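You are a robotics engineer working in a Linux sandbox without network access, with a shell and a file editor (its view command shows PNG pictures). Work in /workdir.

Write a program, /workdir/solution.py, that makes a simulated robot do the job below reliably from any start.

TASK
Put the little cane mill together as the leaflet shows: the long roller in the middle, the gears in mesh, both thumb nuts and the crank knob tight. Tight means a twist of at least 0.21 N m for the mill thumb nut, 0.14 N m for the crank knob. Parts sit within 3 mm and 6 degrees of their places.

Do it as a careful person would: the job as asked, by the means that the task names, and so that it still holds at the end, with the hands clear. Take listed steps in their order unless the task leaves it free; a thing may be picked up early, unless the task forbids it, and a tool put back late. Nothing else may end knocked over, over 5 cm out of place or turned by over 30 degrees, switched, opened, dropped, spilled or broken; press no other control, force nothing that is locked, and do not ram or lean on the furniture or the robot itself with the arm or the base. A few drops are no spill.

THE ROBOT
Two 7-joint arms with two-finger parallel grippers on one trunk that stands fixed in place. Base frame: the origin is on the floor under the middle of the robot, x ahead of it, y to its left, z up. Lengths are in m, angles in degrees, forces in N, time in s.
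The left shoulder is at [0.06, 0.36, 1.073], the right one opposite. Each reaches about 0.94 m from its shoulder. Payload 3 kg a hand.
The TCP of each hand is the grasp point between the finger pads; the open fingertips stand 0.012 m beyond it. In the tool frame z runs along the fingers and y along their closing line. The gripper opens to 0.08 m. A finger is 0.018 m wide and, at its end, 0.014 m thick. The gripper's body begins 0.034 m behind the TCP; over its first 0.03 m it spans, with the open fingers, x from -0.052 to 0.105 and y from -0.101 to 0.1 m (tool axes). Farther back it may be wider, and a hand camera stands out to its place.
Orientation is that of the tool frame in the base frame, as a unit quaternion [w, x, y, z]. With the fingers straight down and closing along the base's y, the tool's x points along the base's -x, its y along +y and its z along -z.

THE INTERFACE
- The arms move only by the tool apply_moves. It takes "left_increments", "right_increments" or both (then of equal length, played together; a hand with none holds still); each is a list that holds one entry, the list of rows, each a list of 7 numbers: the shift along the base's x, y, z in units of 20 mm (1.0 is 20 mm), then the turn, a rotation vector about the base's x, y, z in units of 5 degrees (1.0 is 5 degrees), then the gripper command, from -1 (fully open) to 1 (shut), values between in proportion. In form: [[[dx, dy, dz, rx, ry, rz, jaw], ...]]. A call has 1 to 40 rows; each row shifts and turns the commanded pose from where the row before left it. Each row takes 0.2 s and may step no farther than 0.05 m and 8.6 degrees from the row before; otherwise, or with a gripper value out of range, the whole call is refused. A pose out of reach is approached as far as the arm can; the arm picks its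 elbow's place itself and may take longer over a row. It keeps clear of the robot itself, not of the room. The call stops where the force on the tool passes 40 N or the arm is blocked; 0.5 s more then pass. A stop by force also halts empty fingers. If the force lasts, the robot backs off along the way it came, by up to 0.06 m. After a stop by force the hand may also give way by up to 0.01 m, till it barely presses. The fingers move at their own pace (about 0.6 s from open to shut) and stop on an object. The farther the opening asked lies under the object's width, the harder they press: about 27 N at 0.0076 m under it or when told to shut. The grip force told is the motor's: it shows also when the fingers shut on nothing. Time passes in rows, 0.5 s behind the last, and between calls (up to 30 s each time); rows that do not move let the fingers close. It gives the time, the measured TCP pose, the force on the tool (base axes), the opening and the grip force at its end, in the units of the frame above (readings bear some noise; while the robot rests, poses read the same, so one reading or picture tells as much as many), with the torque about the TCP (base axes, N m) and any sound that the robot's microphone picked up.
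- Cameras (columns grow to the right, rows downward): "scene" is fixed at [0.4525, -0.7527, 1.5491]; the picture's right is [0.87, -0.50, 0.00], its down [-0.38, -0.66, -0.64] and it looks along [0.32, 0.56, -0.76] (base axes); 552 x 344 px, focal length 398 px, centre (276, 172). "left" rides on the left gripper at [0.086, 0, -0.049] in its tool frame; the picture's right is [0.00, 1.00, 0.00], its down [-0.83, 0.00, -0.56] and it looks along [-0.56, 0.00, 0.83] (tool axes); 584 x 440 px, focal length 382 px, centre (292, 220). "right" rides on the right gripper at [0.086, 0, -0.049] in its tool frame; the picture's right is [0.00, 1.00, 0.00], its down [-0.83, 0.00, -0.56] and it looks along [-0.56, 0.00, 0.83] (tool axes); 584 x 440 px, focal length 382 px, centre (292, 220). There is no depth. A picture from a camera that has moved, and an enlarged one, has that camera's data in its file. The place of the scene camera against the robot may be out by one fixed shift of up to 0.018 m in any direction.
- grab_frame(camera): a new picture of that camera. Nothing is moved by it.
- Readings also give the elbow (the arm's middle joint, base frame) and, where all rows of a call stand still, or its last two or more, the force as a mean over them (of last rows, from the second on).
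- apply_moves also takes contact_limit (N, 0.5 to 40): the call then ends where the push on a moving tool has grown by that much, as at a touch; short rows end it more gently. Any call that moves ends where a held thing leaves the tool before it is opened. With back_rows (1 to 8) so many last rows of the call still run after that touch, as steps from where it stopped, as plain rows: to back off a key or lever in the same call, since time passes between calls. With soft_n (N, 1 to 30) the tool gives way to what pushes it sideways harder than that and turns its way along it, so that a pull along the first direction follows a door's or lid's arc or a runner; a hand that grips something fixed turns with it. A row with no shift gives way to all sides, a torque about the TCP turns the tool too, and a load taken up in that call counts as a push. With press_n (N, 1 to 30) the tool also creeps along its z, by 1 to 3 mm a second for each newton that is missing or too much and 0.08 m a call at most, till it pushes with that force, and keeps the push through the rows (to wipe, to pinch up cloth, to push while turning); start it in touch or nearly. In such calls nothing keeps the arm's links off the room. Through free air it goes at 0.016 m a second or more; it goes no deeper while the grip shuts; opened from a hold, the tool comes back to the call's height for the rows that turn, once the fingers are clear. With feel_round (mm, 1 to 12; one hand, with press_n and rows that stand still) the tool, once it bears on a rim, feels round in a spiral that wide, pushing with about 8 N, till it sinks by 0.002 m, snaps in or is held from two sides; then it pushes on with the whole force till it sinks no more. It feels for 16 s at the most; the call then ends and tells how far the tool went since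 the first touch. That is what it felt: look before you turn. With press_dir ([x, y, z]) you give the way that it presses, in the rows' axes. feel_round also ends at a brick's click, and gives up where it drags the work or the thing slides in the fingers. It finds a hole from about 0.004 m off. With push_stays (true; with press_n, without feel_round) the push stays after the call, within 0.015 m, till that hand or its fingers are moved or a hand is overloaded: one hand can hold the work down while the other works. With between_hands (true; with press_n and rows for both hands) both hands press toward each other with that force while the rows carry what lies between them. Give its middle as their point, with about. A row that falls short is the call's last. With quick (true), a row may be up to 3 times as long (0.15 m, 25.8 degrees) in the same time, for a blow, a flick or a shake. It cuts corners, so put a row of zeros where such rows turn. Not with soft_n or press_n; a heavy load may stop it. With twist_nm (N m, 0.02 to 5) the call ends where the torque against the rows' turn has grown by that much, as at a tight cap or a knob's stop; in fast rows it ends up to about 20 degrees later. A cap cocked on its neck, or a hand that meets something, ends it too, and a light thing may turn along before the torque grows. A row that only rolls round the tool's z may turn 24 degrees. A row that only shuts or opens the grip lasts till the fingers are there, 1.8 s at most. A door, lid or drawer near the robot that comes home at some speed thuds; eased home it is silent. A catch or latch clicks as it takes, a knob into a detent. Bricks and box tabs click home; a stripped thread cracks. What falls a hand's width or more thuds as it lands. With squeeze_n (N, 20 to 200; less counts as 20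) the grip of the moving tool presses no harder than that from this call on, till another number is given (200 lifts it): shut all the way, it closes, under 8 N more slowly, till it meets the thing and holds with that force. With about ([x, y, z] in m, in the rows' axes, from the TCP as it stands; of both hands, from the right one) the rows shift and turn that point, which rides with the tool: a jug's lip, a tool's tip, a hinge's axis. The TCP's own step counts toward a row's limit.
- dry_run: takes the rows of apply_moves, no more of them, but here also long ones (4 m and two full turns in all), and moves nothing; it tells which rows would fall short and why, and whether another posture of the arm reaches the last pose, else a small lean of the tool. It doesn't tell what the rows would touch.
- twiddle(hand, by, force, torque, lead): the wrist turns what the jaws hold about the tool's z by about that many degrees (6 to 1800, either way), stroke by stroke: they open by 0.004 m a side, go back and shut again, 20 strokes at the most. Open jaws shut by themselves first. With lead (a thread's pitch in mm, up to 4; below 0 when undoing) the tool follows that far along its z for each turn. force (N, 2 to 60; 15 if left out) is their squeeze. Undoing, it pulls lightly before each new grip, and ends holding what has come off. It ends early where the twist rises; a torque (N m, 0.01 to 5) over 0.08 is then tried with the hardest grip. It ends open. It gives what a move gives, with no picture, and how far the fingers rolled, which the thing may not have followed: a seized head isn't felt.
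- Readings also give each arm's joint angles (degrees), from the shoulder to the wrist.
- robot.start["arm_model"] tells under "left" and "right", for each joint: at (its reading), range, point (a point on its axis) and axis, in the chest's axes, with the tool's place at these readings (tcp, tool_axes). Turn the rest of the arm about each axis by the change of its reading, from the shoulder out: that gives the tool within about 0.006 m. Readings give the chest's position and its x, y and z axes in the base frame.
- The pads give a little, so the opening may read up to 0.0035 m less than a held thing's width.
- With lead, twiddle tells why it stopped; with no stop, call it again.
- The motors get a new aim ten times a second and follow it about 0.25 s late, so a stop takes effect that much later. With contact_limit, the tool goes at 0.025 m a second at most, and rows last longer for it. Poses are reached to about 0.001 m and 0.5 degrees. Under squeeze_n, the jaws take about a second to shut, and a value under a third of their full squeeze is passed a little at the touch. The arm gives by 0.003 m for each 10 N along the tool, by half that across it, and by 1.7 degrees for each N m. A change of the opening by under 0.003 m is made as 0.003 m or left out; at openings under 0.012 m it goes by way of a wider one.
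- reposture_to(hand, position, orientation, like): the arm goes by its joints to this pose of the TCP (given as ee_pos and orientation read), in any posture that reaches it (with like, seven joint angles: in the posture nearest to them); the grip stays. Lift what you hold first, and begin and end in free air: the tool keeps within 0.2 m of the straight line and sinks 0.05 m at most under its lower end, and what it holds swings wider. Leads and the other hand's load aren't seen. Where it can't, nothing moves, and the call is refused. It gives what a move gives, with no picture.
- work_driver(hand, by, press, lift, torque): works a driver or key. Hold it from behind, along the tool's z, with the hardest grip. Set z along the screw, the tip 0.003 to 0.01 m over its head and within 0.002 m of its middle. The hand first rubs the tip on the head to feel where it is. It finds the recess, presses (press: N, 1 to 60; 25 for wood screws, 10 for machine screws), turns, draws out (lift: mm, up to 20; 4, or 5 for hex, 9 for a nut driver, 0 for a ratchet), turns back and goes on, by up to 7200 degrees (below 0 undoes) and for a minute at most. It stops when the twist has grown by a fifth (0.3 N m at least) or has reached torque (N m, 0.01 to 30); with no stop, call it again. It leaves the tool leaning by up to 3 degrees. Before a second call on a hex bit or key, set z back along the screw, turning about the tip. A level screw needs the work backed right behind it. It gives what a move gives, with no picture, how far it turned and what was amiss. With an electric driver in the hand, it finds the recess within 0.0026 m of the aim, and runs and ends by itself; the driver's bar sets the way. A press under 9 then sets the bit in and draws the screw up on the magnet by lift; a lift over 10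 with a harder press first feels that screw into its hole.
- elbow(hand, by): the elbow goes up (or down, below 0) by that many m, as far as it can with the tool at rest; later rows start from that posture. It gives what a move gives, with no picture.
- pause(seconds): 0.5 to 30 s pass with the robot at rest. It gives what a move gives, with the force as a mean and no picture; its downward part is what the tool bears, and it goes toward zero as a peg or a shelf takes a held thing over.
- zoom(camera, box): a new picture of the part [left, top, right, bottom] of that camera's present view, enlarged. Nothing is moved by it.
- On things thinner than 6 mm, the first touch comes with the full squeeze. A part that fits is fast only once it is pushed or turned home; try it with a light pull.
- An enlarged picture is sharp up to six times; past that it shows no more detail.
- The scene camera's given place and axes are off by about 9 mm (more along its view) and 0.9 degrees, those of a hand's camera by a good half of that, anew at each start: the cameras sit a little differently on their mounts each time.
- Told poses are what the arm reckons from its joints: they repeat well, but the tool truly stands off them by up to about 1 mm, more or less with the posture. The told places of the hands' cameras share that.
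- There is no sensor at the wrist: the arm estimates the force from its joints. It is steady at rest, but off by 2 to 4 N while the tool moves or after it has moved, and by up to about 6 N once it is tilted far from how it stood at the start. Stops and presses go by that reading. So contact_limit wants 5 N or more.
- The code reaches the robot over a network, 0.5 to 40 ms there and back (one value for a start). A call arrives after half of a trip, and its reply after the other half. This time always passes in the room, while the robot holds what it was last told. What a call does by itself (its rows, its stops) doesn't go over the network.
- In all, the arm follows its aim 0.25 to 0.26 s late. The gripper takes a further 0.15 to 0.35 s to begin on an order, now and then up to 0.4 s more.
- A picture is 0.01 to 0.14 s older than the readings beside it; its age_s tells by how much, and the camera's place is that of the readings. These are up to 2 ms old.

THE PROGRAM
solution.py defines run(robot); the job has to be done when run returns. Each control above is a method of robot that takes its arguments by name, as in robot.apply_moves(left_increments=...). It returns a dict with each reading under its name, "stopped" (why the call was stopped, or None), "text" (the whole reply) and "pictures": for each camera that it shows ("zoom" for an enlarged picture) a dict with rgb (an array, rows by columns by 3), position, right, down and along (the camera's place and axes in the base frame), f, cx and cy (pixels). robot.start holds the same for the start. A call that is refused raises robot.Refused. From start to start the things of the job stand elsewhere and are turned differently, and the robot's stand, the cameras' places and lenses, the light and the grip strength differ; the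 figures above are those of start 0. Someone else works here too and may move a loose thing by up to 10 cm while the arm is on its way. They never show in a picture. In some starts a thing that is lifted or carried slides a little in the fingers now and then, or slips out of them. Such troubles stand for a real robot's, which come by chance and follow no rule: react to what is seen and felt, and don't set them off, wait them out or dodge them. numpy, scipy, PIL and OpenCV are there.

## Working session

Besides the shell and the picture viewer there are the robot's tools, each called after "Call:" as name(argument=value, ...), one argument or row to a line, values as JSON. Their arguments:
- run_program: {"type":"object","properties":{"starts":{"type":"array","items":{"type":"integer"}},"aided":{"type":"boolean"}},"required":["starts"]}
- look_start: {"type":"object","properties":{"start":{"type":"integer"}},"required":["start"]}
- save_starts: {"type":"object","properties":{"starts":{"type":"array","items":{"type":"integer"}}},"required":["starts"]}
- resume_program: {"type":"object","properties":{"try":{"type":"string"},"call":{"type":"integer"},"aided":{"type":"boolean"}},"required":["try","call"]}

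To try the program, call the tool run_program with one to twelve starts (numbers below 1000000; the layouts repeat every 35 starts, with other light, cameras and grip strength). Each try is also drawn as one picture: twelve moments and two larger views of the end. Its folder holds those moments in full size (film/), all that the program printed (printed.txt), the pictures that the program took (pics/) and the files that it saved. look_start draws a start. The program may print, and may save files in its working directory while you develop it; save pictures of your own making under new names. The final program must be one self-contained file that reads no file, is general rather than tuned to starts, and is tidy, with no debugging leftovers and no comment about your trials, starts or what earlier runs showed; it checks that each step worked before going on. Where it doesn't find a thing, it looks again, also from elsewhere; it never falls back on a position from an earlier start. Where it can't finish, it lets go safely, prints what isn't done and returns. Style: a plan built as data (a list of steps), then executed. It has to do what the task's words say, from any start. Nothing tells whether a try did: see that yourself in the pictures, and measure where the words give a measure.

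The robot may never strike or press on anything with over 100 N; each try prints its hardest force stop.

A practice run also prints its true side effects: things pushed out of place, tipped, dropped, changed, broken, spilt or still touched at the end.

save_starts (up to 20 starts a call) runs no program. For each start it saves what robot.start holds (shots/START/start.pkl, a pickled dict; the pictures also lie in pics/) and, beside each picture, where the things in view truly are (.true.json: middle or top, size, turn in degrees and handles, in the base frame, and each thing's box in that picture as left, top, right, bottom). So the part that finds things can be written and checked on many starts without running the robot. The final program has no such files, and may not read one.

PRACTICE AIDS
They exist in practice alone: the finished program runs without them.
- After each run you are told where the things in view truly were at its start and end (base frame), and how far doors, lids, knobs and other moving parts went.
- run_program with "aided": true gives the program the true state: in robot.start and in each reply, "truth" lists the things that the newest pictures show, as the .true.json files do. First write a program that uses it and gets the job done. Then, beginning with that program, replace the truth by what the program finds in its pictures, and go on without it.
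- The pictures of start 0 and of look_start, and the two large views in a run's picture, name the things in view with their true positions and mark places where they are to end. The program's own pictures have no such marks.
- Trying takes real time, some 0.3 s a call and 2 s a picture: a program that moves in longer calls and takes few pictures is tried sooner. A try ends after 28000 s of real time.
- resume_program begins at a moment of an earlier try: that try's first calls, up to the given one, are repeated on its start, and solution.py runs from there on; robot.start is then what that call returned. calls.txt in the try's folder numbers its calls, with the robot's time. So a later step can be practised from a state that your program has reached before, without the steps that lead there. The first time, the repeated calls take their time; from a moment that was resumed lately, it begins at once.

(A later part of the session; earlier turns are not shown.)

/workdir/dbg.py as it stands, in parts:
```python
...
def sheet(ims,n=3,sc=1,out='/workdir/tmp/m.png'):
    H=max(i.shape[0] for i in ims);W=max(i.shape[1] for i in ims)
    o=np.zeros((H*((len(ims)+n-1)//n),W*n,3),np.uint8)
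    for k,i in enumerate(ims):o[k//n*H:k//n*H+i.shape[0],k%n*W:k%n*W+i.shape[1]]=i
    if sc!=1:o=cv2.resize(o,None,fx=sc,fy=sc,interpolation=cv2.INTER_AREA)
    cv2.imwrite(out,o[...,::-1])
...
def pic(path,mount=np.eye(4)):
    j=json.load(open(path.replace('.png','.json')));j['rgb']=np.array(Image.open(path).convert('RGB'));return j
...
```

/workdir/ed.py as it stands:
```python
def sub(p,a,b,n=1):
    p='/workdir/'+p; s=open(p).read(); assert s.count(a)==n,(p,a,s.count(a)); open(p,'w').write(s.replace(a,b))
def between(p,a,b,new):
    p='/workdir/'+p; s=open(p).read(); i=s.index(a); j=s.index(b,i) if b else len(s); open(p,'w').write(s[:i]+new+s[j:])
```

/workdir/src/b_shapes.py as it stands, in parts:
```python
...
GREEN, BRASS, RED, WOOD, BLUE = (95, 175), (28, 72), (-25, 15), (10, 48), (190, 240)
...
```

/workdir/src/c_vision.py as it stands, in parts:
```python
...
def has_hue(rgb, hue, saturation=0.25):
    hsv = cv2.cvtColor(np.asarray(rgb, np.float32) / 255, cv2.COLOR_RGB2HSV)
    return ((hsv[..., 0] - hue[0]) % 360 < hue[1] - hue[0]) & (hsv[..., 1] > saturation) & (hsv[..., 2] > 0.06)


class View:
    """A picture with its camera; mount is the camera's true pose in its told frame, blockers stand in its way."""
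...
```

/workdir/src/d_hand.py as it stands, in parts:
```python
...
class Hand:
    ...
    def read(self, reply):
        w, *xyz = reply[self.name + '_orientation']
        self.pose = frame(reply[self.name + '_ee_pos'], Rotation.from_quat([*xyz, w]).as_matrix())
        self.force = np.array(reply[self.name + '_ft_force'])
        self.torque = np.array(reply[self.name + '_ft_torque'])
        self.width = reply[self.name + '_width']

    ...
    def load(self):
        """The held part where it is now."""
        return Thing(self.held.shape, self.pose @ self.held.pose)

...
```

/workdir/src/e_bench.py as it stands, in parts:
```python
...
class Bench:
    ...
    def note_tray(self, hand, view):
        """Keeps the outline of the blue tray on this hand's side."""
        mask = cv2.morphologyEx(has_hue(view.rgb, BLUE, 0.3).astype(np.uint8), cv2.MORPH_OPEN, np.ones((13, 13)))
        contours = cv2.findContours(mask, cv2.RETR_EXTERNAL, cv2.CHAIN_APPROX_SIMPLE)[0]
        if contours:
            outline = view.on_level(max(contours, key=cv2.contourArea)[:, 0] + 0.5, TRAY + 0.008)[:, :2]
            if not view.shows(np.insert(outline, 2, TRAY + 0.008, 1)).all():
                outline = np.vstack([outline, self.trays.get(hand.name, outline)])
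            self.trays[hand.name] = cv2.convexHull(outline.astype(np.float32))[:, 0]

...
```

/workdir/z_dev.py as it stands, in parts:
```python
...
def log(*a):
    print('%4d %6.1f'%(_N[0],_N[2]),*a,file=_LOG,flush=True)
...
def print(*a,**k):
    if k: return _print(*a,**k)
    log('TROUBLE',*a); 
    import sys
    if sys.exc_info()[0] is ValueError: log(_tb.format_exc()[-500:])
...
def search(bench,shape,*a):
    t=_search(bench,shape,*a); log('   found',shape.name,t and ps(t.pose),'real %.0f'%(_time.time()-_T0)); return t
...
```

```bash
cd /workdir; awk '/STEP 1 /{f=1} f' runs/042_start16/log.txt | head -12 | cut -c1-170; ls runs/042_start16/pics | sed -n '1,200p' | tr '\n' ' ' | cut -c1-1500; cat mont.py dbg.py
```

```text
  57   43.6 STEP 1 look over the right tray real 70
  65   51.3 TROUBLE look over the right tray: too few parts on the right tray
  73   64.0 TROUBLE look over the right tray: too few parts on the right tray
  80   74.4 TROUBLE look over the right tray: too few parts on the right tray
  88   85.7 TROUBLE look over the right tray: too few parts on the right tray
  92   94.1 TROUBLE look over the right tray: too few parts on the right tray
  98  103.6 TROUBLE look over the right tray: too few parts on the right tray
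 105  113.9 TROUBLE look over the right tray: too few parts on the right tray
 105  113.9 FAILED
 105  113.9 END real 251
000_left.json 000_left.png 000_right.json 000_right.png 000_scene.json 000_scene.png 006_left.json 006_left.png 009_left.json 009_left.png 013_left.json 013_left.png 018_left.json 018_left.png 023_left.json 023_left.png 025_left.json 025_left.png 030_left.json 030_left.png 035_left.json 035_left.png 039_left.json 039_left.png 040_zoom.json 040_zoom.png 042_zoom.json 042_zoom.png 043_zoom.json 043_zoom.png 044_zoom.json 044_zoom.png 045_zoom.json 045_zoom.png 046_zoom.json 046_zoom.png 047_zoom.json 047_zoom.png 048_zoom.json 048_zoom.png 049_zoom.json 049_zoom.png 050_zoom.json 050_zoom.png 051_zoom.json 051_zoom.png 052_zoom.json 052_zoom.png 053_zoom.json 053_zoom.png 054_zoom.json 054_zoom.png 055_zoom.json 055_zoom.png 056_zoom.json 056_zoom.png 058_left.json 058_left.png 059_zoom.json 059_zoom.png 060_zoom.json 060_zoom.png 061_zoom.json 061_zoom.png 062_zoom.json 062_zoom.png 063_zoom.json 063_zoom.png 064_zoom.json 064_zoom.png 069_right.json 069_right.png 073_right.json 073_right.png 082_right.json 082_right.png 090_right.json 090_right.png 099_right.json 099_right.png 104_right.json 104_right.png 111_right.json 111_right.png 119_right.json 119_right.png 
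import sys
from PIL import Image
def mont(fs,out,n=2,scale=1):
    ims=[Image.open(f).convert('RGB') for f in fs]
    W=max(m.size[0] for m in ims);H=max(m.size[1] for m in ims)
    o=Image.new('RGB',(W*n,H*((len(ims)+n-1)//n)))
    for i,m in enumerate(ims): o.paste(m,((i%n)*W,(i//n)*H))
    if scale!=1:o=o.resize((int(o.size[0]*scale),int(o.size[1]*scale)),Image.LANCZOS)
    o.save(out)
if __name__=='__main__': mont(sys.argv[3:],'/workdir/tmp/m.png',int(sys.argv[1]),float(sys.argv[2]))
import glob,pickle,time
exec(''.join(open(f).read() for f in sorted(glob.glob('/workdir/src/[a-y]*_*.py'))))
np.set_printoptions(precision=2,suppress=True,linewidth=150)
def mount(fix): return frame(fix[:3],Rotation.from_rotvec(fix[3:6]).as_matrix())
def ld(run,n):
    p=pickle.load(open(glob.glob(f'/workdir/runs/{run}*')[0]+f'/{n}.pkl','rb'))
    return View(p,mount(np.load('/workdir/fix'+p['hand'][0].upper()+'.npy')))
def over(v,things,others=(),sc=1,txt=None):
    im=cv2.resize(v.rgb,None,fx=sc,fy=sc,interpolation=cv2.INTER_CUBIC)
    if things:
      for u in v.project(v.visible(things,others)[:,:3])*sc: cv2.circle(im,(int(u[0]*16-8),int(u[1]*16-8)),12,(255,0,255),-1,cv2.LINE_AA,4)
    if txt: cv2.putText(im,txt,(3,16),0,.55,(255,255,0),2)
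    return im
def sheet(ims,n=3,sc=1,out='/workdir/tmp/m.png'):
    H=max(i.shape[0] for i in ims);W=max(i.shape[1] for i in ims)
    o=np.zeros((H*((len(ims)+n-1)//n),W*n,3),np.uint8)
    for k,i in enumerate(ims):o[k//n*H:k//n*H+i.shape[0],k%n*W:k%n*W+i.shape[1]]=i
    if sc!=1:o=cv2.resize(o,None,fx=sc,fy=sc,interpolation=cv2.INTER_AREA)
    cv2.imwrite(out,o[...,::-1])
def ps(p): return '[%.1f %.1f %.1f y%.1f l%.1f]'%(*(p[:3,3]*1e3),yaw_of(p),lean_of(p))
import json
from PIL import Image
def pic(path,mount=np.eye(4)):
    j=json.load(open(path.replace('.png','.json')));j['rgb']=np.array(Image.open(path).convert('RGB'));return j
def groups(v,t,G,others=(),win=None):
    """per edge group: n, share, median signed offset in mm (outward from projected axis)"""
    k=v.scale(t.hull)*MM
    for name,E in G:
        e=carried(t.pose,E);e=e[v.shows(e[:,:3])];e=e[v.unhidden(e[:,:3],[t,*others])]
        if len(e)<3: continue
        px,n,off,st=v.crossings(e,win or 1.2*k);o,w=pick_crossings(off,st,np.zeros(len(e)),.7*k)
        c=v.project(apply(t.pose,E[:,:3].mean(0)*[1,1,1] if np.ptp(E[:,2])<1e-6 else np.c_[0*E[:,:2],E[:,2]].mean(0)))
        sg=np.sign(((px-c)*n).sum(1));o=o*sg/k;ok=w>.2
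        print('   %-14s n%3d found %.2f  off %s'%(name,len(e),ok.mean(),np.percentile(o[ok],[15,50,85]).round(2) if ok.any() else ''))
import zlib,os,collections
SH={s.name:s for s in list(globals().values()) if isinstance(s,Shape) and s is not BASE_OUTLINE}
def records(pattern):
    for folder in sorted(glob.glob('/workdir/runs/'+pattern)):
        if not os.path.exists(folder+'/fits.pkl'): continue
        if os.path.exists(folder+'/crc.pkl'): crc=pickle.load(open(folder+'/crc.pkl','rb'))
        else:
            crc={zlib.crc32(np.array(Image.open(p).convert('RGB')).tobytes()):p for p in glob.glob(folder+'/pics/*.png')}; pickle.dump(crc,open(folder+'/crc.pkl','wb'))
        f=open(folder+'/fits.pkl','rb')
        while True:
            try: r=pickle.load(f)
            except Exception: break
            if r['crc'] in crc:
                r['path']=crc[r['crc']]; r['run']=os.path.basename(folder)
                r['things']=[Thing(SH[n],p) for n,p in r['things']]; r['others']=[Thing(SH[n],p) for n,p in r['others']]
                yield r
def view_of(r):
    v=View(pic(r['path'])); v.pose=r['pose']; v.blockers=[Thing(Shape('f',[ring(1,0)],boxes=b/MM),p) for b,p in r['blockers']]; return v
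def refit_rec(r,v=None,move=np.eye(4)):
    return fit(v or view_of(r),[Thing(t.shape,move@t.pose) for t in r['things']],move@r['pivot'],r['slack'],r['span'],r['others'],r['grain'])
```

```bash
cd /workdir; P=runs/042_start16/pics; python3 mont.py 3 0.7 $P/069_right.png $P/073_right.png $P/082_right.png $P/090_right.png $P/099_right.png $P/000_scene.png
```

```text
(no output)
```

View /workdir/tmp/m.png

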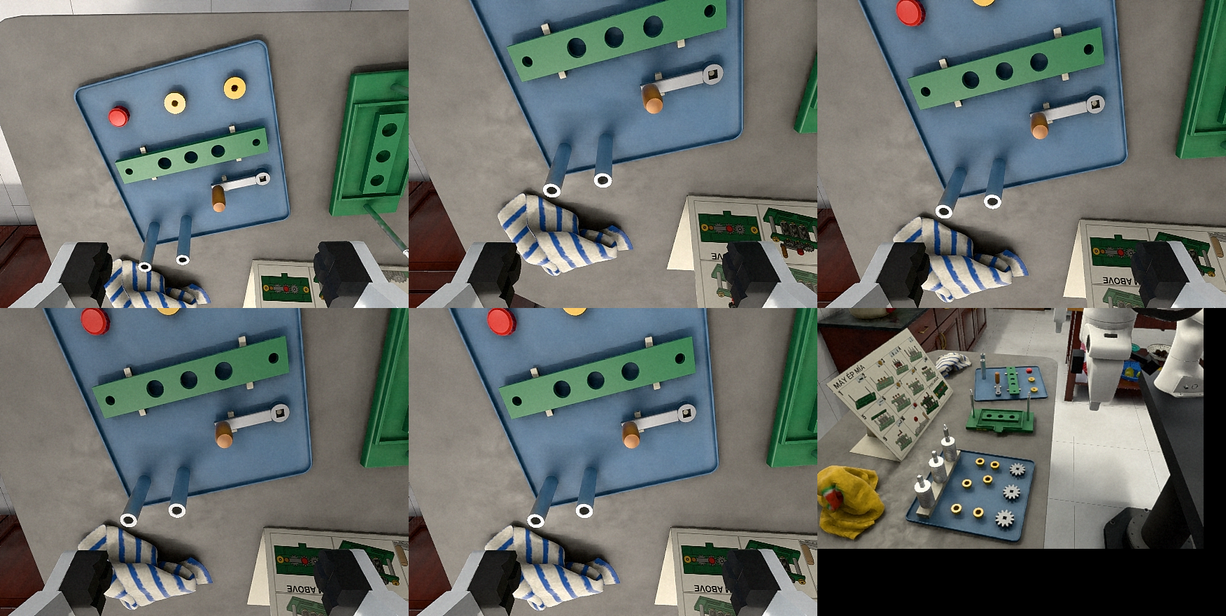

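```bash
cd /workdir; cat > t.py <<'EOF'
exec(open('dbg.py').read())
ims=[]
for n in ('069','073'):
    v=View(pic(f'runs/042_start16/pics/{n}_right.png'))
    hsv=cv2.cvtColor(v.rgb.astype(np.float32)/255,cv2.COLOR_RGB2HSV)
    m0=has_hue(v.rgb,BLUE,.3).astype(np.uint8); m=cv2.morphologyEx(m0,cv2.MORPH_OPEN,np.ones((13,13)))
    ims.append(np.dstack([m0*120+m*130]*3).astype(np.uint8))
    print(np.percentile(hsv[100:130,180:220,1],[5,50,95]),np.percentile(hsv[100:130,180:220,0],[5,50,95]))
sheet(ims,2,.6)
EOF
python3 t.py
```

```text
[0.26 0.29 0.41] [202.67 208.09 210.86]
[0.22 0.32 0.36] [125.4  206.25 210.  ]
```

View /workdir/tmp/m.png

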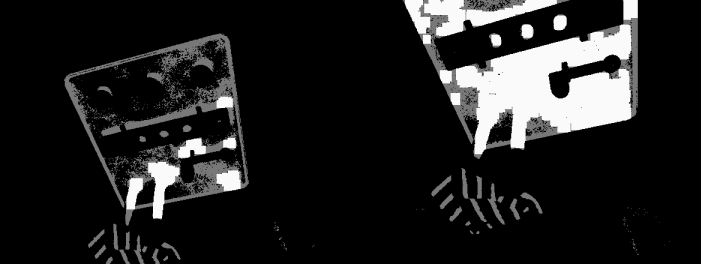

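```bash
cd /workdir; ls shots | wc -l; ls shots/0 shots/0/pics; python3 -c "
import json;j=json.load(open('shots/0/pics/000_right.true.json'));print([t for t in (j if isinstance(j,list) else j.get('things',j)) if 'tray' in json.dumps(t)])" | cut -c1-900
```

```text
35
shots/0:
pics
start.pkl

shots/0/pics:
000_left.json
000_left.png
000_left.true.json
000_right.json
000_right.png
000_right.true.json
000_scene.json
000_scene.png
000_scene.true.json
[]
```

```bash
cd /workdir; cat > t.py <<'EOF'
exec(open('dbg.py').read())
def tray_mask(rgb):
    soft=cv2.blur(rgb,(5,5))
    def opened(s): return cv2.morphologyEx(has_hue(soft,BLUE,s).astype(np.uint8),cv2.MORPH_OPEN,np.ones((13,13)))
    sat=cv2.cvtColor(soft,cv2.COLOR_RGB2HSV)[...,1]/255
    return opened(.18),sat
ims=[];rows=[]
fs=[]
for d in sorted(glob.glob('runs/0[2-4]*_start*')):
    s=d.split('start')[1]
    if not os.path.exists(d+'/pics/006_left.png') and not glob.glob(d+'/pics/00[1-9]_left.png'): continue
    L=sorted(glob.glob(d+'/pics/*_left.png'))[1:2]; R=sorted(glob.glob(d+'/pics/*_right.png'))[1:2]
    fs+=[(s,f) for f in L+R]
seen=set()
for s,f in fs:
    key=(s,'left' in f)
    if key in seen: continue
    seen.add(key)
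    rgb=np.array(Image.open(f).convert('RGB')); m,sat=tray_mask(rgb)
    hsv=cv2.cvtColor(cv2.blur(rgb,(5,5)).astype(np.float32)/255,cv2.COLOR_RGB2HSV)
    rest=cv2.dilate(m,np.ones((41,41)))==0; blue=rest&(hsv[...,0]>190)&(hsv[...,0]<240)
    print(s,f[-9:-4],np.percentile(sat[m>0],[5,50]).round(2) if m.any() else '', 'rest blue %.2f'%blue.mean(),np.percentile(sat[blue],[50,90]).round(2) if blue.any() else '',end=' | ' if 'left' in f else '\n')
    im=rgb.copy(); c=cv2.findContours(m,cv2.RETR_EXTERNAL,cv2.CHAIN_APPROX_SIMPLE)[0]
    if c: cv2.drawContours(im,[cv2.convexHull(max(c,key=cv2.contourArea))],0,(255,0,0),4)
    ims.append(im)
sheet(ims,9,.25)
EOF
python3 t.py
```

```text
0 _left [0.28 0.45] rest blue 0.50 [0.08 0.13] | 14 _left [0.25 0.46] rest blue 0.49 [0.11 0.13] | 3 _left [0.33 0.38] rest blue 0.01 [0.26 0.65] | 5 _left [0.28 0.34] rest blue 0.00 [0.24 0.49] | 7 _left [0.32 0.42] rest blue 0.23 [0.08 0.13] | 7 right [0.31 0.39] rest blue 0.17 [0.07 0.11]
8 _left [0.34 0.44] rest blue 0.24 [0.07 0.15] | 0 right [0.29 0.35] rest blue 0.03 [0.05 0.44]
14 right [0.27 0.44] rest blue 0.41 [0.11 0.13]
3 right [0.31 0.35] rest blue 0.01 [0.4  0.76]
5 right [0.32 0.37] rest blue 0.04 [0.05 0.22]
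8 right [0.29 0.39] rest blue 0.06 [0.07 0.51]
10 _left [0.29 0.35] rest blue 0.01 [0.13 0.51] | 10 right [0.33 0.38] rest blue 0.02 [0.07 0.46]
12 _left [0.37 0.46] rest blue 0.01 [0.27 0.69] | 12 right [0.38 0.44] rest blue 0.22 [0.03 0.08]
13 _left [0.27 0.33] rest blue 0.01 [0.31 0.67] | 13 right [0.32 0.37] rest blue 0.06 [0.04 0.43]
15 _left [0.35 0.41] rest blue 0.01 [0.27 0.71] | 15 right [0.33 0.36] rest blue 0.00 [0.42 0.79]
4 _left [0.34 0.44] rest blue 0.16 [0.09 0.17] | 4 right [0.27 0.36] rest blue 0.04 [0.06 0.48]
11 _left [0.31 0.43] rest blue 0.17 [0.05 0.13] | 11 right [0.33 0.37] rest blue 0.06 [0.04 0.47]
16 _left [0.28 0.33] rest blue 0.01 [0.11 0.52] | 16 right [0.26 0.3 ] rest blue 0.03 [0.1  0.63]
18 _left [0.34 0.49] rest blue 0.16 [0.05 0.16] | 18 right [0.29 0.45] rest blue 0.06 [0.09 0.38]
19 _left [0.3 0.4] rest blue 0.50 [0.04 0.11] | 19 right [0.25 0.38] rest blue 0.30 [0.04 0.09]
2 _left [0.3  0.37] rest blue 0.09 [0.05 0.16] | 2 right [0.27 0.38] rest blue 0.45 [0.03 0.09]
20 _left [0.34 0.41] rest blue 0.01 [0.22 0.63] | 20 right [0.31 0.35] rest blue 0.01 [0.48 0.81]
21 _left [0.26 0.51] rest blue 0.24 [0.04 0.07] | 21 right [0.25 0.45] rest blue 0.38 [0.05 0.09]
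24 _left [0.31 0.39] rest blue 0.17 [0.06 0.12] | 24 right [0.28 0.33] rest blue 0.05 [0.1 0.4]
9 _left [0.33 0.4 ] rest blue 0.22 [0.05 0.07] | 9 right [0.28 0.32] rest blue 0.01 [0.22 0.67]
```

View /workdir/tmp/m.png

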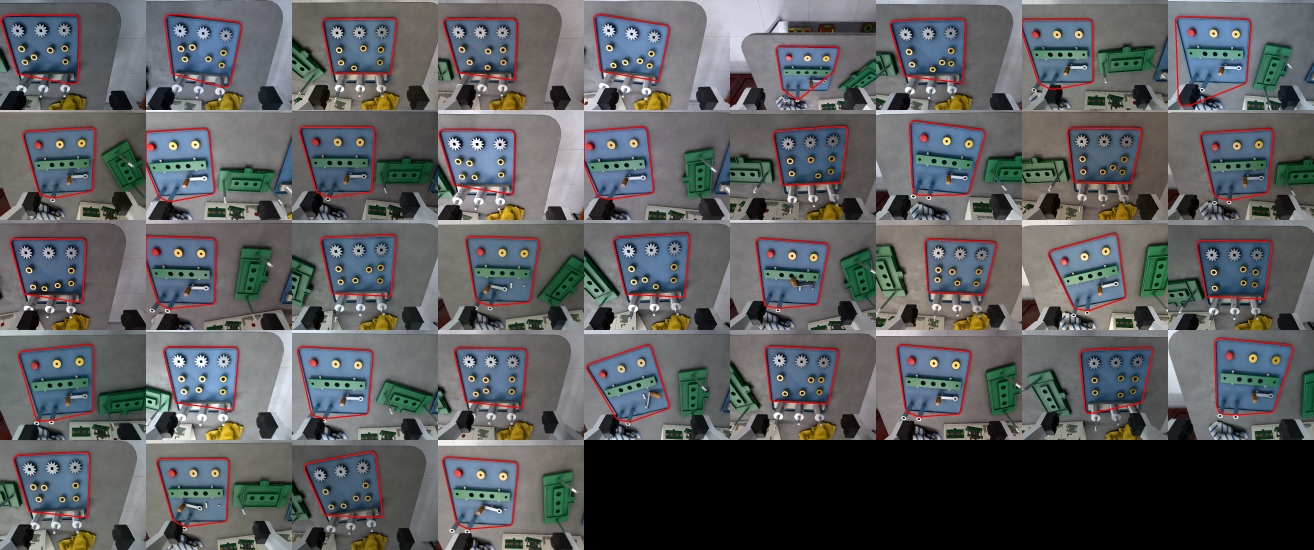

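```bash
cd /workdir; python3 - <<'EOF'
from ed import *
sub('src/e_bench.py',"""        mask = cv2.morphologyEx(has_hue(view.rgb, BLUE, 0.3).astype(np.uint8), cv2.MORPH_OPEN, np.ones((13, 13)))
""","""        soft = cv2.blur(view.rgb, (5, 5))
        grey = soft[~has_hue(soft, (0, 360), 0.2)].mean(0)
        blue = has_hue(soft * grey.mean() / grey, BLUE, 0.23)
        mask = cv2.morphologyEx(blue.astype(np.uint8), cv2.MORPH_OPEN, np.ones((13, 13)))
""")
EOF
awk '/STEP 1 /{f=1} /STEP 4 /{f=0} f' runs/042_start24/log.txt | grep -v mount | cut -c1-200; ls runs/042_start24/o01[89]* runs/042_start24/o020*; ls runs/042_start24/pics/*right.png | tr '\n' ' ' | sed 's/runs.042_start24.pics.//g'
```

```text
  48   45.1 STEP 1 look over the right tray real 71
 106  108.9    lacking ['spacer', 'crank']
 106  108.9 STEP 2 draw the base within reach real 212
 111  119.1    tow [758.4 -86.3 728.8 y89.8 l0.0] short 70.0 room 28.0 (-1, array([-80.,   0.,   0.]))
 116  128.7    fit refit base 0.94 d [-0.6  0.   0.1] [ 0.   0.4 -0.1] [758.4 -87.1 728.9 y89.7 l0.4]
 119  133.6    grip w 9.8 F 34 [757.6 -186.8 841.5 y90 t0]
 127  145.8    tow [716.6 -95.4 728.9 y67.7 l0.0] short 27.1 room 8.0 (-1, array([-58.,  16.,   0.]))
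 132  154.7    fit refit base 0.92 d [-0.4  0.4 -0.1] [ 0.   0.3 -0.1] [716.0 -95.7 728.7 y67.6 l0.3]
 135  159.9    grip w 9.8 F 34 [677.4 -188.4 841.1 y70 t0]
 143  170.5    tow [683.9 -93.4 728.5 y51.5 l0.0] short -7.8 room 16.0 None
 143  170.5 STEP 3 look for what has fallen over real 276
 149  178.9    ranked 1 2 -> [('[593.6 -144.4 748.2 y8.5 l87.5]', '0.75 184'), ('[590.5 -147.7 753.9 y-34.0 l87.4]', '0.59 286')]
 150  178.9    ranked 1 2 -> [('[534.6 -260.6 751.8 y29.8 l90.4]', '0.69 296'), ('[537.7 -260.8 749.6 y89.6 l90.6]', '0.52 296')]
 151  178.9    ranked 1 2 -> [('[535.8 -444.0 745.5 y72.1 l89.3]', '0.66 296'), ('[540.0 -443.6 734.5 y96.6 l89.5]', '0.61 296')]
 154  196.0    ranked 2 2 -> []
 158  200.4    ranked 2 2 -> []
 162  207.8    ranked 2 2 -> []
 168  215.0    ranked 1 1 -> [('[553.9 -363.1 772.2 y99.0 l97.2]', '0.65 290')]
 169  215.0    ranked 1 2 -> []
 170  215.0    ranked 1 2 -> []
 174  229.6    ranked 2 1 -> []
 180  235.8    ranked 1 2 -> []
 181  235.8    ranked 1 2 -> [('[545.9 -347.0 745.2 y-85.3 l96.0]', '0.59 289'), ('[553.3 -344.4 766.8 y-102.8 l96.0]', '0.57 289')]
 182  235.8    ranked 1 2 -> []
 186  251.8    ranked 2 2 -> []
 192  257.5    ranked 1 2 -> [('[654.6 -187.9 743.3 y156.1 l86.9]', '0.78 170'), ('[654.5 -188.0 743.6 y177.2 l86.7]', '0.77 169')]
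 193  257.5    ranked 1 2 -> [('[720.1 -329.3 734.7 y91.5 l85.0]', '0.67 207'), ('[717.6 -327.5 738.2 y82.0 l84.7]', '0.55 236')]
 194  257.5    ranked 1 2 -> [('[697.4 -7.3 741.4 y-45.2 l85.0]', '0.59 125')]
 197  271.8    ranked 2 2 -> []
 201  276.3    ranked 2 2 -> []
 205  284.2    ranked 2 1 -> [('[694.7 -14.6 747.6 y169.7 l90.3]', '0.68 151')]
 205  284.2    found spacer [694.7 -14.6 747.6 y169.7 l90.3] real 466
 211  290.6    ranked 1 6 -> [('[816.3 -358.9 733.8 y-103.8 l5.5]', '0.83 275'), ('[816.3 -358.9 733.9 y-103.8 l5.5]', '0.83 275')]
 212  290.6    ranked 1 2 -> []
 213  290.6    ranked 1 3 -> []
 217  324.2    ranked 2 2 -> [('[817.0 -359.2 733.7 y-102.6 l5.1]', '0.43 259'), ('[817.1 -359.2 733.7 y-102.6 l5.2]', '0.43 258')]
 217  324.2    found crank [817.0 -359.2 733.7 y-102.6 l5.1] real 526
runs/042_start24/o0180_15.jpg
runs/042_start24/o0181_16.jpg
runs/042_start24/o0182_17.jpg
runs/042_start24/o0186_18.jpg
runs/042_start24/o0186_19.jpg
runs/042_start24/o0192_20.jpg
runs/042_start24/o0193_21.jpg
runs/042_start24/o0194_22.jpg
runs/042_start24/o0197_23.jpg
runs/042_start24/o0201_24.jpg
runs/042_start24/o0205_25.jpg
runs/042_start24/o0205_26.jpg
000_right.png 060_right.png 064_right.png 069_right.png 074_right.png 079_right.png 084_right.png 088_right.png 091_right.png 093_right.png 108_right.png 115_right.png 120_right.png 128_right.png 134_right.png 147_right.png 153_right.png 166_right.png 172_right.png 194_right.png 207_right.png 220_right.png 241_right.png 438_right.png 446_right.png 454_right.png 463_right.png 471_right.png 479_right.png 
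```

```bash
cd /workdir; P=runs/042_start24; python3 mont.py 3 0.7 $P/pics/093_right.png $P/pics/108_right.png $P/pics/115_right.png $P/pics/120_right.png $P/o0194_22.jpg $P/o0205_25.jpg
```

```text
(no output)
```

View /workdir/tmp/m.png

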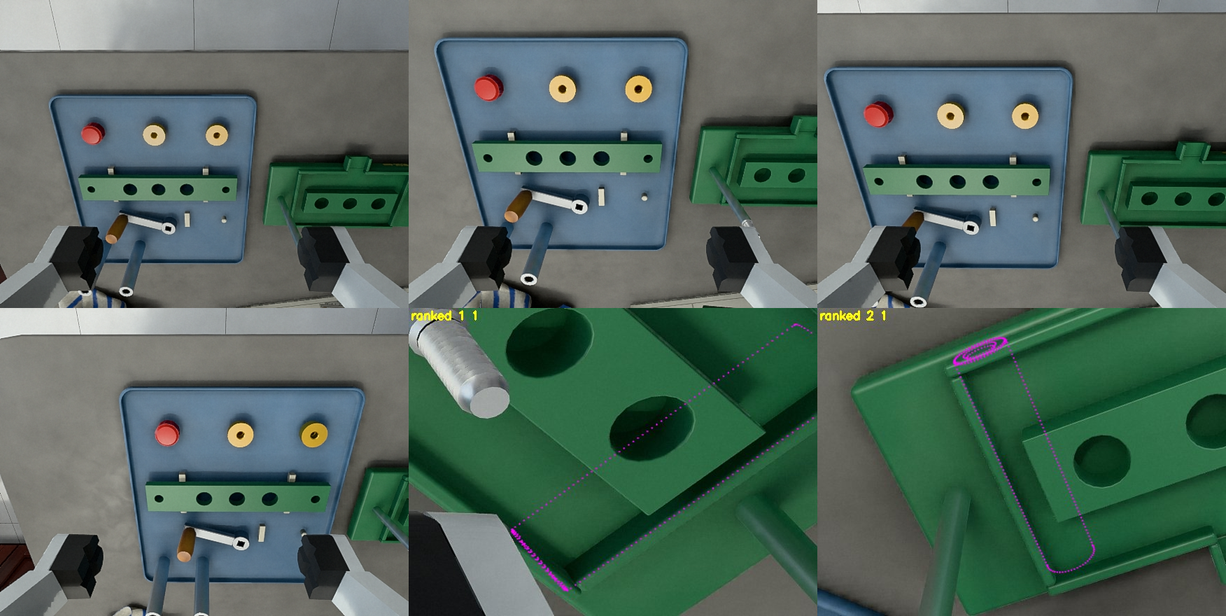

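```bash
cd /workdir; awk '/STEP 9 /{f=1} f' runs/042_start20/log.txt | head -14 | cut -c1-220; echo; awk '/STEP 12 /{f=1} f' runs/042_start21/log.txt | grep -v "ranked 1"| head -16 | cut -c1-200; awk '/STEP 12 /{f=1} /STEP 13 /{f=0} f' runs/042_start21/log.txt | tail -12 | cut -c1-200; echo; grep -h "ranked 2.*'" runs/042_*/log.txt | sed "s/.*-> \[('\[[^]]* l\([0-9.]*\)\]', '\([0-9. ]*\)').*/l\1:\2/" | tr '\n' ';'
```

```text
 311  429.4 STEP 9 fit the long roller at +0 mm, 22 mm up real 437
 316  434.6    fit refit base 0.67 d [ 1.  -0.2  0.2] [-0.1  0.5  1. ] [668.2 -44.9 730.5 y176.3 l0.5]
 317  434.6    fit sight_closely bush 0.97 d [-0.6  0.3  0. ] [-0.  0. -0.] [668.4 -44.7 750.3 y-17.7 l0.0]
 322  440.8    fit take long roller 0.85 d [-1.7  1.3  1.4] [-0.  -0.  -0.5] [850.8 166.3 735.5 y-4.2 l0.0]
 327  445.8    grip w 9.5 F 39 [850.6 166.5 859.8 y-4 t18]
 329  448.4    ! apply_moves {} stopped in row 4 (left hand): the held thing left the tool; the commanded p 
 329  448.4 TROUBLE fit the long roller at +0 mm, 22 mm up: the long roller slipped out of the fingers
 343  473.7    ranked 1 3 -> [('[786.9 89.6 750.1 y28.6 l90.1]', '0.75 481'), ('[786.9 89.6 750.1 y28.5 l90.1]', '0.75 481')]
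 344  473.7    ranked 1 2 -> []
 345  473.7    ranked 1 2 -> []
 349  496.9    ranked 2 2 -> [('[786.7 89.8 750.5 y28.8 l90.2]', '0.59 533'), ('[786.7 89.8 750.5 y28.8 l90.2]', '0.59 533')]
 349  496.9    found long roller [786.7 89.8 750.5 y28.8 l90.2] real 502
 349  496.9 TROUBLE fit the long roller at +0 mm, 22 mm up: the long roller lies where no hand can set it right
 358  511.6 TROUBLE fit the long roller at +0 mm, 22 mm up: the long roller lies where no hand can set it right

 464  692.4 STEP 12 fit the top plate at +0 mm, 110 mm up real 629
 465  692.4    ! dry_run {}  every row is in reach
 470  699.0    fit take top plate 0.87 d [-0.1  0.1  0.5] [0. 0. 0.] [726.5 -229.8 742.2 y85.2 l0.0]
 475  704.7    grip w 39.7 F 26 [724.5 -249.7 755.1 y85 t0]
 476  706.0    set down right from [724.6 -249.4 785.0 y85 t0] to [726.6 -229.6 741.7 y85.2 l0.0] [724.6 -249.6 754.6 y85 t0] 0.008
 479  707.6    fit gauge top plate 0.93 d [-0.4  0.1 -0. ] [-0.1  0.  -0. ] [726.5 -229.9 759.4 y85.2 l0.1]
 479  707.6    fit gauge top plate 0.93 d [-0.4  0.1 -0. ] [-0.1  0.  -0. ] [726.5 -229.9 759.4 y85.2 l0.1]
 479  707.6    in hand [-19.6  -0.3   2.9] w 39.7
 483  713.6    lower short 0.6 dxy [0.3 0.8] dF [-1.4 -1.3  4.4] [725.1 -248.4 755.2 y85 t0]
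 497  743.1    ranked 2 3 -> [('[726.4 -228.6 742.6 y85.3 l0.7]', '0.97 378'), ('[726.5 -228.6 742.6 y85.3 l0.7]', '0.97 378'), ('[726.5 -228.6 742.6 y85.3 l0.7]', '0.97 378')]
 497  743.1    found top plate [726.4 -228.6 742.6 y85.3 l0.0] real 673
 498  743.1    ! dry_run {}  every row is in reach
 503  752.1    fit take top plate 0.84 d [-0.4 -0.3 -0.9] [ 0.   0.  -0.1] [726.7 -229.0 741.7 y85.2 l0.0]
 503  752.1    fit settle_freely top plate 0.94 d [ 0.   0.1 -0.1] [-0.4 -0.1  0.1] [726.6 -229.2 741.7 y85.2 l0.4]
 503  752.1    fit settle_freely top plate 0.94 d [-0.  0. -0.] [-0. -0. -0.] [726.6 -229.2 741.7 y85.2 l0.4]
 508  758.1    grip w 39.7 F 26 [726.4 -249.2 754.8 y85 t0]
 765 1155.4    ranked 1 3 -> [('[730.5 -187.6 741.1 y85.8 l0.3]', '0.59 362'), ('[730.5 -187.6 741.2 y85.9 l0.5]', '0.58 362'), ('[730.5 -187.6 741.3 y85.9 l0.5]', '0.58 362')]
 766 1155.4    ranked 1 2 -> []
 770 1176.3    ranked 2 3 -> [('[727.1 -229.5 742.0 y85.6 l0.6]', '0.96 378'), ('[727.1 -229.5 742.0 y85.6 l0.6]', '0.96 378'), ('[727.1 -229.5 742.0 y85.6 l0.6]', '0.96 378')]
 770 1176.3    found top plate [727.1 -229.5 742.0 y85.6 l0.0] real 1014
 775 1182.3    fit refit base 0.69 d [-1.6  0.9 -1.4] [-0.1 -0.5  0.2] [677.0 65.3 729.8 y138.5 l0.5]
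 780 1187.9    fit take top plate 0.93 d [-0.4  0.  -0.1] [0.  0.  0.1] [727.1 -229.1 741.9 y-94.3 l0.0]
 783 1192.2    grip w 40.0 F 26 [724.8 -260.8 756.3 y-94 t0]
 788 1198.5    fit gauge top plate 0.81 d [0.3 0.  0.2] [0.5 0.2 0.2] [678.4 63.6 911.2 y-41.3 l0.7]
 788 1198.5    fit gauge top plate 0.81 d [0.3 0.  0.2] [0.5 0.2 0.2] [678.4 63.6 911.2 y-41.3 l0.7]
 788 1198.5    in hand [31.4 -0.   3.9] w 40.0
 792 1207.8    lower short 0.1 dxy [-0.2  0.5] dF [-1.5 -0.7  0.7] [701.1 44.1 854.2 y-42 t0]
 795 1210.7    fit check top plate 0.92 d [-0.3  0.5  0.4] [ 0.8  0.3 -0.1] [677.9 65.1 840.2 y-41.5 l0.8]

l62.2:0.52 272;l89.1:0.79 242;l88.0:0.63 207;l5.4:0.78 266;l0.2:0.95 245;l0.1:1.00 183;l0.1:0.82 183;l0.1:1.00 183;l0.2:0.68 183;l70.2:0.70 190;l0.2:0.68 400;l5.6:0.72 269;l90.2:0.59 533;l4.1:0.78 246;l0.7:0.97 378;l1.1:0.85 376;l0.5:0.99 378;l0.2:0.99 378;l0.4:1.00 378;l0.5:0.97 377;l0.4:0.99 378;l0.4:0.99 377;l0.6:0.96 378;l0.2:1.00 183;l0.1:1.00 184;l0.1:0.41 183;l0.0:0.99 184;l0.1:1.00 184;l0.1:1.00 184;l90.3:0.68 151;l5.1:0.43 259;l5.6:0.61 249;l0.2:1.00 183;l0.2:1.00 183;l0.2:1.00 184;l0.1:1.00 183;l0.2:0.50 183;l0.1:1.00 184;l5.4:0.72 275;l5.3:0.61 273;l5.2:0.67 273;l5.4:0.60 273;l5.3:0.69 273;l5.5:0.75 273;l6.5:0.82 268;l9.1:0.73 273;l0.1:0.89 278;l5.8:0.83 249;
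```

```bash
cd /workdir; awk '/STEP 23 /{f=1} /STEP 24 /{f=0} f' runs/042_start4/log.txt | grep -v "ranked 1\|settle_freely" | (head -14; echo ...; tail -22) | cut -c1-200
```

```text
1404 2362.0 STEP 23 fit the crank at +0 mm, 142 mm up real 2088
1406 2369.2    ! dry_run {}  every row is in reach
1411 2375.8    fit take crank 0.75 d [-0.8  0.6  0.4] [ 0.   0.  -0.1] [816.1 -304.3 734.2 y-101.6 l5.6]
1415 2380.6    grip w 20.1 F 34 [800.5 -381.0 769.2 y4 t5]
1416 2381.9    set down right from [800.9 -381.1 798.3 y4 t5] to [650.6 -224.4 733.7 y-105.0 l0.0] [630.7 -296.2 776.0 y0 t0] 0.0
1420 2387.9    lower short -1.7 dxy [ 0.8 -0.2] dF [-1.3 -2.6  6. ] [631.5 -296.4 774.3 y-0 t0]
1433 2414.8    ranked 2 3 -> [('[650.2 -223.9 734.6 y-104.8 l5.4]', '0.72 275'), ('[650.2 -223.9 734.6 y-104.8 l5.4]', '0.72 274'), ('[650.2 -223.9 734.6 y-104.8 l5.4]', '0.73 274')]
1433 2414.8    found crank [650.2 -223.9 734.6 y-104.8 l5.4] real 2133
1434 2414.8    ! dry_run {}  every row is in reach
1439 2424.7    fit take crank 0.81 d [-0.   0.5 -0.1] [-0.   0.  -0.2] [650.7 -224.0 734.5 y-104.9 l5.4]
1444 2430.4    grip w 20.1 F 34 [631.2 -299.6 769.1 y0 t5]
1445 2431.8    set down right from [631.4 -299.6 799.3 y0 t5] to [650.6 -224.4 733.7 y-105.0 l0.0] [631.3 -296.4 775.3 y0 t0] 0.0
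1449 2436.8    lower short -1.8 dxy [ 0.9 -0.9] dF [-1.6 -0.7  6. ] [632.2 -297.3 773.5 y0 t1]
1463 2468.4    ranked 2 3 -> [('[650.9 -224.7 734.5 y-103.6 l5.3]', '0.61 273'), ('[650.9 -224.7 734.5 y-103.6 l5.3]', '0.61 273'), ('[650.9 -224.7 734.5 y-103.6 l5.3]', '0.61 273')]
...
```

```bash
cd /workdir; cat > tl.sh <<'EOF'
# compact view of tightening steps
awk '/STEP (17|19|25) /{f=1;printf "\n%s: ",$4;next} /STEP/{f=0} f' runs/$1/log.txt | python3 -c "
import sys,re
for l in sys.stdin.read().split('\n'):
    m=re.match(r'(\d\d): ',l)
    if m: print('\n'+m.group(0),end='')
    if 'fit locate' in l: print('z'+l.split('[')[-1].split()[2],end=' ')
    elif '! twiddle' in l: print('W%.0f%s'%(float(re.search(r\"'by': ([-\d.]+)\",l).group(1)),'!' if 'twist' in l.split('}')[1][:76] else ''),re.findall(r'rolled[^\d]*(\d+)',l)[:1],end=' ')
    elif 'stroke' in l: print(re.search(r'T (\S+)',l).group(1).replace('0.','.'),end=' ')
    elif 'turned crank' in l: print('c'+l.split(' y')[1].split()[0],end=' ')
    elif 'TROUBLE' in l: print('XXX',end=' ')
"; echo
EOF
for s in 2 11 4 9 18 19 21; do echo -n "== $s $(grep -m1 'grip w' runs/042_start$s/log.txt | awk '{print $7}')"; sh tl.sh 042_start$s; done; grep -m2 "! twiddle" runs/042_start11/log.txt | cut -c1-600
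```

```text
== 2 21
17: z857.1 W900 ['599'] z854.8 W900 ['716'] z852.6 W883 ['780'] z849.7 W144! ['42'] z849.4 .09 .09 .00 .18 .21 .39 .27 .15 
19: z856.9 W900 ['900'] z854.0 W900 ['640'] z851.8 W664! ['622'] z849.5 .08 .09 .14 .19 .06 .02 .13 .29 .26 .13 .11 
25: z893.3 W900 ['900'] z890.4 W900 ['879'] z888.5 W715 ['699'] z886.8 W180 ['180'] c-34.1 z886.6 .08 .06 c-154.1 z886.7 .00 .01 c124.3 z886.6 .19 .27 .37 .40 .25 
== 11 44
17: z855.8 W900 ['535'] z853.7 W900 ['536'] z852.2 W765 ['359'] z850.3 W240 ['240'] z848.8 W144 ['144'] z849.4 W144 ['144'] z848.8 W144 ['144'] XXX z848.1 W144! ['28'] z847.7 -.01 .11 -.09 .19 -.02 .19 .45 .57 .31 .43 
19: z855.9 W900 ['650'] z853.5 W900 ['469'] z851.9 W683 ['471'] z850.1 W185 ['185'] z849.7 W144 ['144'] z849.3 W144 ['144'] z848.3 W144! ['63'] z848.6 .24 .08 .30 .50 .42 .42 
25: z892.1 W900 ['821'] z889.7 W900 ['900'] z887.3 W302 ['302'] c-24.6 z886.9 .03 .05 c-25.2 z885.6 .09 .11 c-27.7 z885.0 .14 .09 c-28.5 z885.6 .07 .05 c-149.1 z885.4 .07 .06 c121.9 z885.3 .34 .48 .55 .35 .47 
== 4 34
17: z856.5 W900 ['540'] z854.9 W900! ['136'] z854.5 W900 ['469'] z853.7 W900! ['84'] z852.5 .00 .03 .00 .01 .03 .00 .03 .01 .00 .01 -.01 .01 .02 .02 .00 .04 .01 .01 -.01 -.05 -.01 .03 .01 .00 -.03 -.01 XXX z851.2 W476 ['476'] z849.6 W144! ['63'] z849.4 .09 .17 .21 .37 .39 .39 
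19: z856.9 W900 ['660'] z854.6 W900 ['900'] z851.2 W492 ['419'] z849.4 W144 ['144'] z849.3 W144! ['32'] z849.1 .11 .37 .37 .39 .25 
25: z893.1 W900 ['450'] z891.7 W900 ['831'] z889.6 W900 ['711'] z887.8 W465 ['465'] c-18.4 z886.4 .03 .01 c-19.4 z886.5 .05 .07 c170.1 z886.4 .15 .08 c121.4 z886.4 .22 .18 .27 .40 .43 
== 9 28
17: z857.8 W900 ['416'] z856.4 W900 ['662'] z854.2 W900 ['480'] z852.5 W870 ['385'] z850.9 W411! ['226'] z850.3 .10 .01 .10 .24 .19 .42 .30 .24 
19: z857.9 W900 ['900'] z854.8 W900 ['460'] z853.0 W900 ['460'] z851.6 W614! ['310'] z850.6 .21 .19 .22 .21 .12 .00 .07 .38 .21 .40 .11 
25: z894.0 W900 ['821'] z891.8 W900 ['900'] z889.4 W900 ['339'] z888.5 W716 ['460'] z887.6 W409! ['239'] c-60.2 z887.7 .11 .08 c124.1 z887.8 .07 .21 .21 .47 .35 
== 18 20
17: z858.0 W900 ['597'] z856.0 W900 ['900'] z852.4 W832! ['654'] z850.1 .20 .19 .19 .16 .12 -.05 .14 .33 .09 .18 .08 .04 .17 .17 .22 .18 .13 .13 .02 .20 .19 .23 .10 .07 -.05 .21 XXX z851.2 W494! ['0'] z850.2 .18 .18 .09 .05 .01 .32 .18 .23 .13 .11 
19: z857.7 W900! ['334'] z856.5 W900 ['680'] z854.3 W900! ['418'] z852.6 W900! ['718'] z850.2 .12 .22 .31 .20 .10 
25: z894.0 W900 ['880'] z890.8 W900 ['881'] z889.2 W900 ['750'] z887.6 W392! ['245'] c29.9 z887.4 .00 .11 c125.8 z887.2 .19 .24 .36 .19 .19 
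== 19 21
17: z856.9 W900 ['361'] z855.3 W900! ['806'] z852.4 W846 ['846'] z850.0 W155! ['147'] z849.5 .13 .25 .25 .23 .15 .16 
19: z856.8 W900 ['586'] z854.8 W900 ['348'] z853.6 W900 ['410'] z852.1 W751 ['347'] z851.1 W452 ['452'] z849.5 W144! ['2'] z849.4 .04 .17 .21 .19 .31 .29 .29 
25: z893.5 W900 ['900'] z890.8 W900 ['900'] z888.3 W650 ['640'] z886.5 W180 ['180'] c-30.2 z886.5 .00 .18 c-134.4 z886.8 .10 .16 c123.0 z886.7 .14 .09 .15 .45 .25 .29 
== 21 26
17: z857.5 W900 ['750'] z854.9 W900 ['900'] z851.5 W574! ['484'] z850.0 .15 .15 .21 .20 .35 .25 .20 
19: z857.4 W900 ['265'] z856.8 W900 ['900'] z853.3 W900 ['900'] z850.3 W242! ['85'] z849.9 .09 .22 .44 .37 .21 
 571  862.0    ! twiddle {'hand': 'right', 'by': 900.0, 'lead': 1.25, 'force': 4, 'torque': 0.07}  fingers rolled: 535.0 | strokes: 10
 580  935.6    ! twiddle {'hand': 'right', 'by': 900.0, 'lead': 1.25, 'force': 4, 'torque': 0.07}  fingers rolled: 536.0 | strokes: 10
```

```bash
cd /workdir; for r in 041_start5 039_start5 042_start18 042_start19 042_start2 042_start21 042_start11; do echo $r $(grep 'grip w' runs/$r/log.txt | awk '{print $5"/"$7}' | sort -n | uniq | tr '\n' ' '); done; sh tl.sh 039_start5;sh tl.sh 041_start5; python3 -c "
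import pickle;s=pickle.load(open('shots/0/start.pkl','rb'));print(s['arm_model']['right']['range'])"
```

```text
041_start5 22.8/22 26.8/22 46.8/22
039_start5 29.2/22 46.8/22
042_start18 9.5/20 10.0/20 19.2/20 19.4/20 23.0/20 24.5/20 24.7/20 24.8/20 25.0/20 27.2/20 29.1/20 29.4/20 39.9/20 46.9/20
042_start19 9.5/21 9.5/22 9.8/21 10.1/20 10.1/21 19.6/21 23.0/21 24.4/21 24.6/20 24.6/21 24.9/20 24.9/21 26.6/21 29.4/21 39.8/21 46.8/21 47.0/21
042_start2 9.6/21 9.6/22 10.0/20 10.0/21 19.2/21 20.0/21 20.4/21 22.8/21 24.4/21 24.8/21 24.8/22 25.2/21 27.2/21 28.8/21 40.0/21 47.2/21
042_start21 9.6/25 9.6/26 9.9/26 19.5/26 24.5/25 24.5/26 24.8/26 25.1/26 28.8/26 39.7/25 39.7/26 40.0/26 46.8/26
042_start11 9.5/44 9.7/44 10.0/44 10.0/45 19.2/44 19.4/44 19.7/44 22.7/44 24.3/44 24.6/44 24.8/44 27.0/44 28.9/44 39.7/44 46.7/44

17: 
19: 

25: z893.3 W900 ['480'] z892.7 W900 ['900'] z889.5 W900 ['801'] z887.2 W237 ['236'] c-59.8 z886.9 .01 -.12 c-61.5 z887.0 .01 .08 c-75.0 z887.0 .08 .06 c127.9 z886.8 .16 .17 .21 .43 .20 
[[-164.0, 164.0], [-99.0, 99.0], [-164.0, 164.0], [6.0, 174.0], [-164.0, 164.0], [-33.0, 179.0], [-209.0, 119.0]]
```

```bash
cd /workdir; python3 -c "
import json;j=json.load(open('shots/0/pics/000_right.true.json'));print(json.dumps(j)[:600])"; grep -n -E "STEP 17|STEP 18|twiddle" runs/042_start18/log.txt | head -6 | cut -c1-150; sed -n 1,3p runs/042_start18/calls.txt | cut -c1-200; awk '/STEP 17/{f=1} f' runs/042_start18/log.txt | sed -n 7,12p | cut -c1-160
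```

```text
{"time_s": 0.0, "things": [{"name": "cane mill base", "centre": [0.77, -0.136, 0.799], "size": [0.24, 0.127, 0.138], "yaw": -85.0, "tilt": 0, "foot_top_z": [0.73, 0.868], "box": [234, 306, 464, 440]}, {"name": "mill bush", "centre": [0.771, 0.249, 0.743], "size": [0.026, 0.026, 0.018], "yaw": -90.0, "tilt": 0, "foot_top_z": [0.734, 0.752]}, {"name": "mill bush", "centre": [0.711, 0.249, 0.743], "size": [0.026, 0.026, 0.018], "yaw": -90.0, "tilt": 0, "foot_top_z": [0.734, 0.752]}, {"name": "short mill roller", "centre": [0.851, 0.249, 0.797], "size": [0.04, 0.04, 0.123], "yaw": -90.0, "tilt": 0
158: 499  651.5 STEP 17 tighten the thumb nut at -100 mm real 571
160: 505  723.1    ! twiddle {'hand': 'right', 'by': 900.0, 'lead': 1.25, 'force': 4, 'torque': 0.07}  fingers rolled: 597.0 | strokes: 9
162: 516  786.7    ! twiddle {'hand': 'right', 'by': 900.0, 'lead': 1.25, 'force': 4, 'torque': 0.07}  fingers rolled: 900.0 | strokes: 6
164: 527  866.0    ! twiddle {'hand': 'right', 'by': 832.1200743102695, 'lead': 1.25, 'force': 4, 'torque': 0.07} the twist at the wrist rose to the t
194: 697 1081.5    ! twiddle {'hand': 'right', 'by': 494.3644495326874, 'lead': 1.25, 'force': 4, 'torque': 0.07} the twist at the wrist rose to the t
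206: 767 1161.6 STEP 18 fit the thumb nut at +100 mm, 128 mm up real 992
1 1.2 s apply_moves
2 1.2 s grab_frame
3 2.5 s apply_moves
 527  866.0    ! twiddle {'hand': 'right', 'by': 832.1200743102695, 'lead': 1.25, 'force': 4, 'torque': 0.07} the twist at the wrist rose to the torque asked fo
 534  872.7    fit locate thumb nut 0.92 d [ 0.2 -0.4 -3. ] [-0. -0. -0.] [778.6 -44.8 850.1 y25.4 l0.0]
 541  881.2    stroke 181..167 [778.5 -44.4 865.9 y167 t0] T 0.20 ()
 547  888.1    stroke 176..162 [778.2 -44.9 864.7 y162 t0] T 0.19 ()
 553  894.9    stroke 171..157 [778.3 -44.3 865.6 y156 t0] T 0.19 ()
 559  901.6    stroke 166..152 [778.8 -44.9 864.7 y152 t0] T 0.16 ()
```

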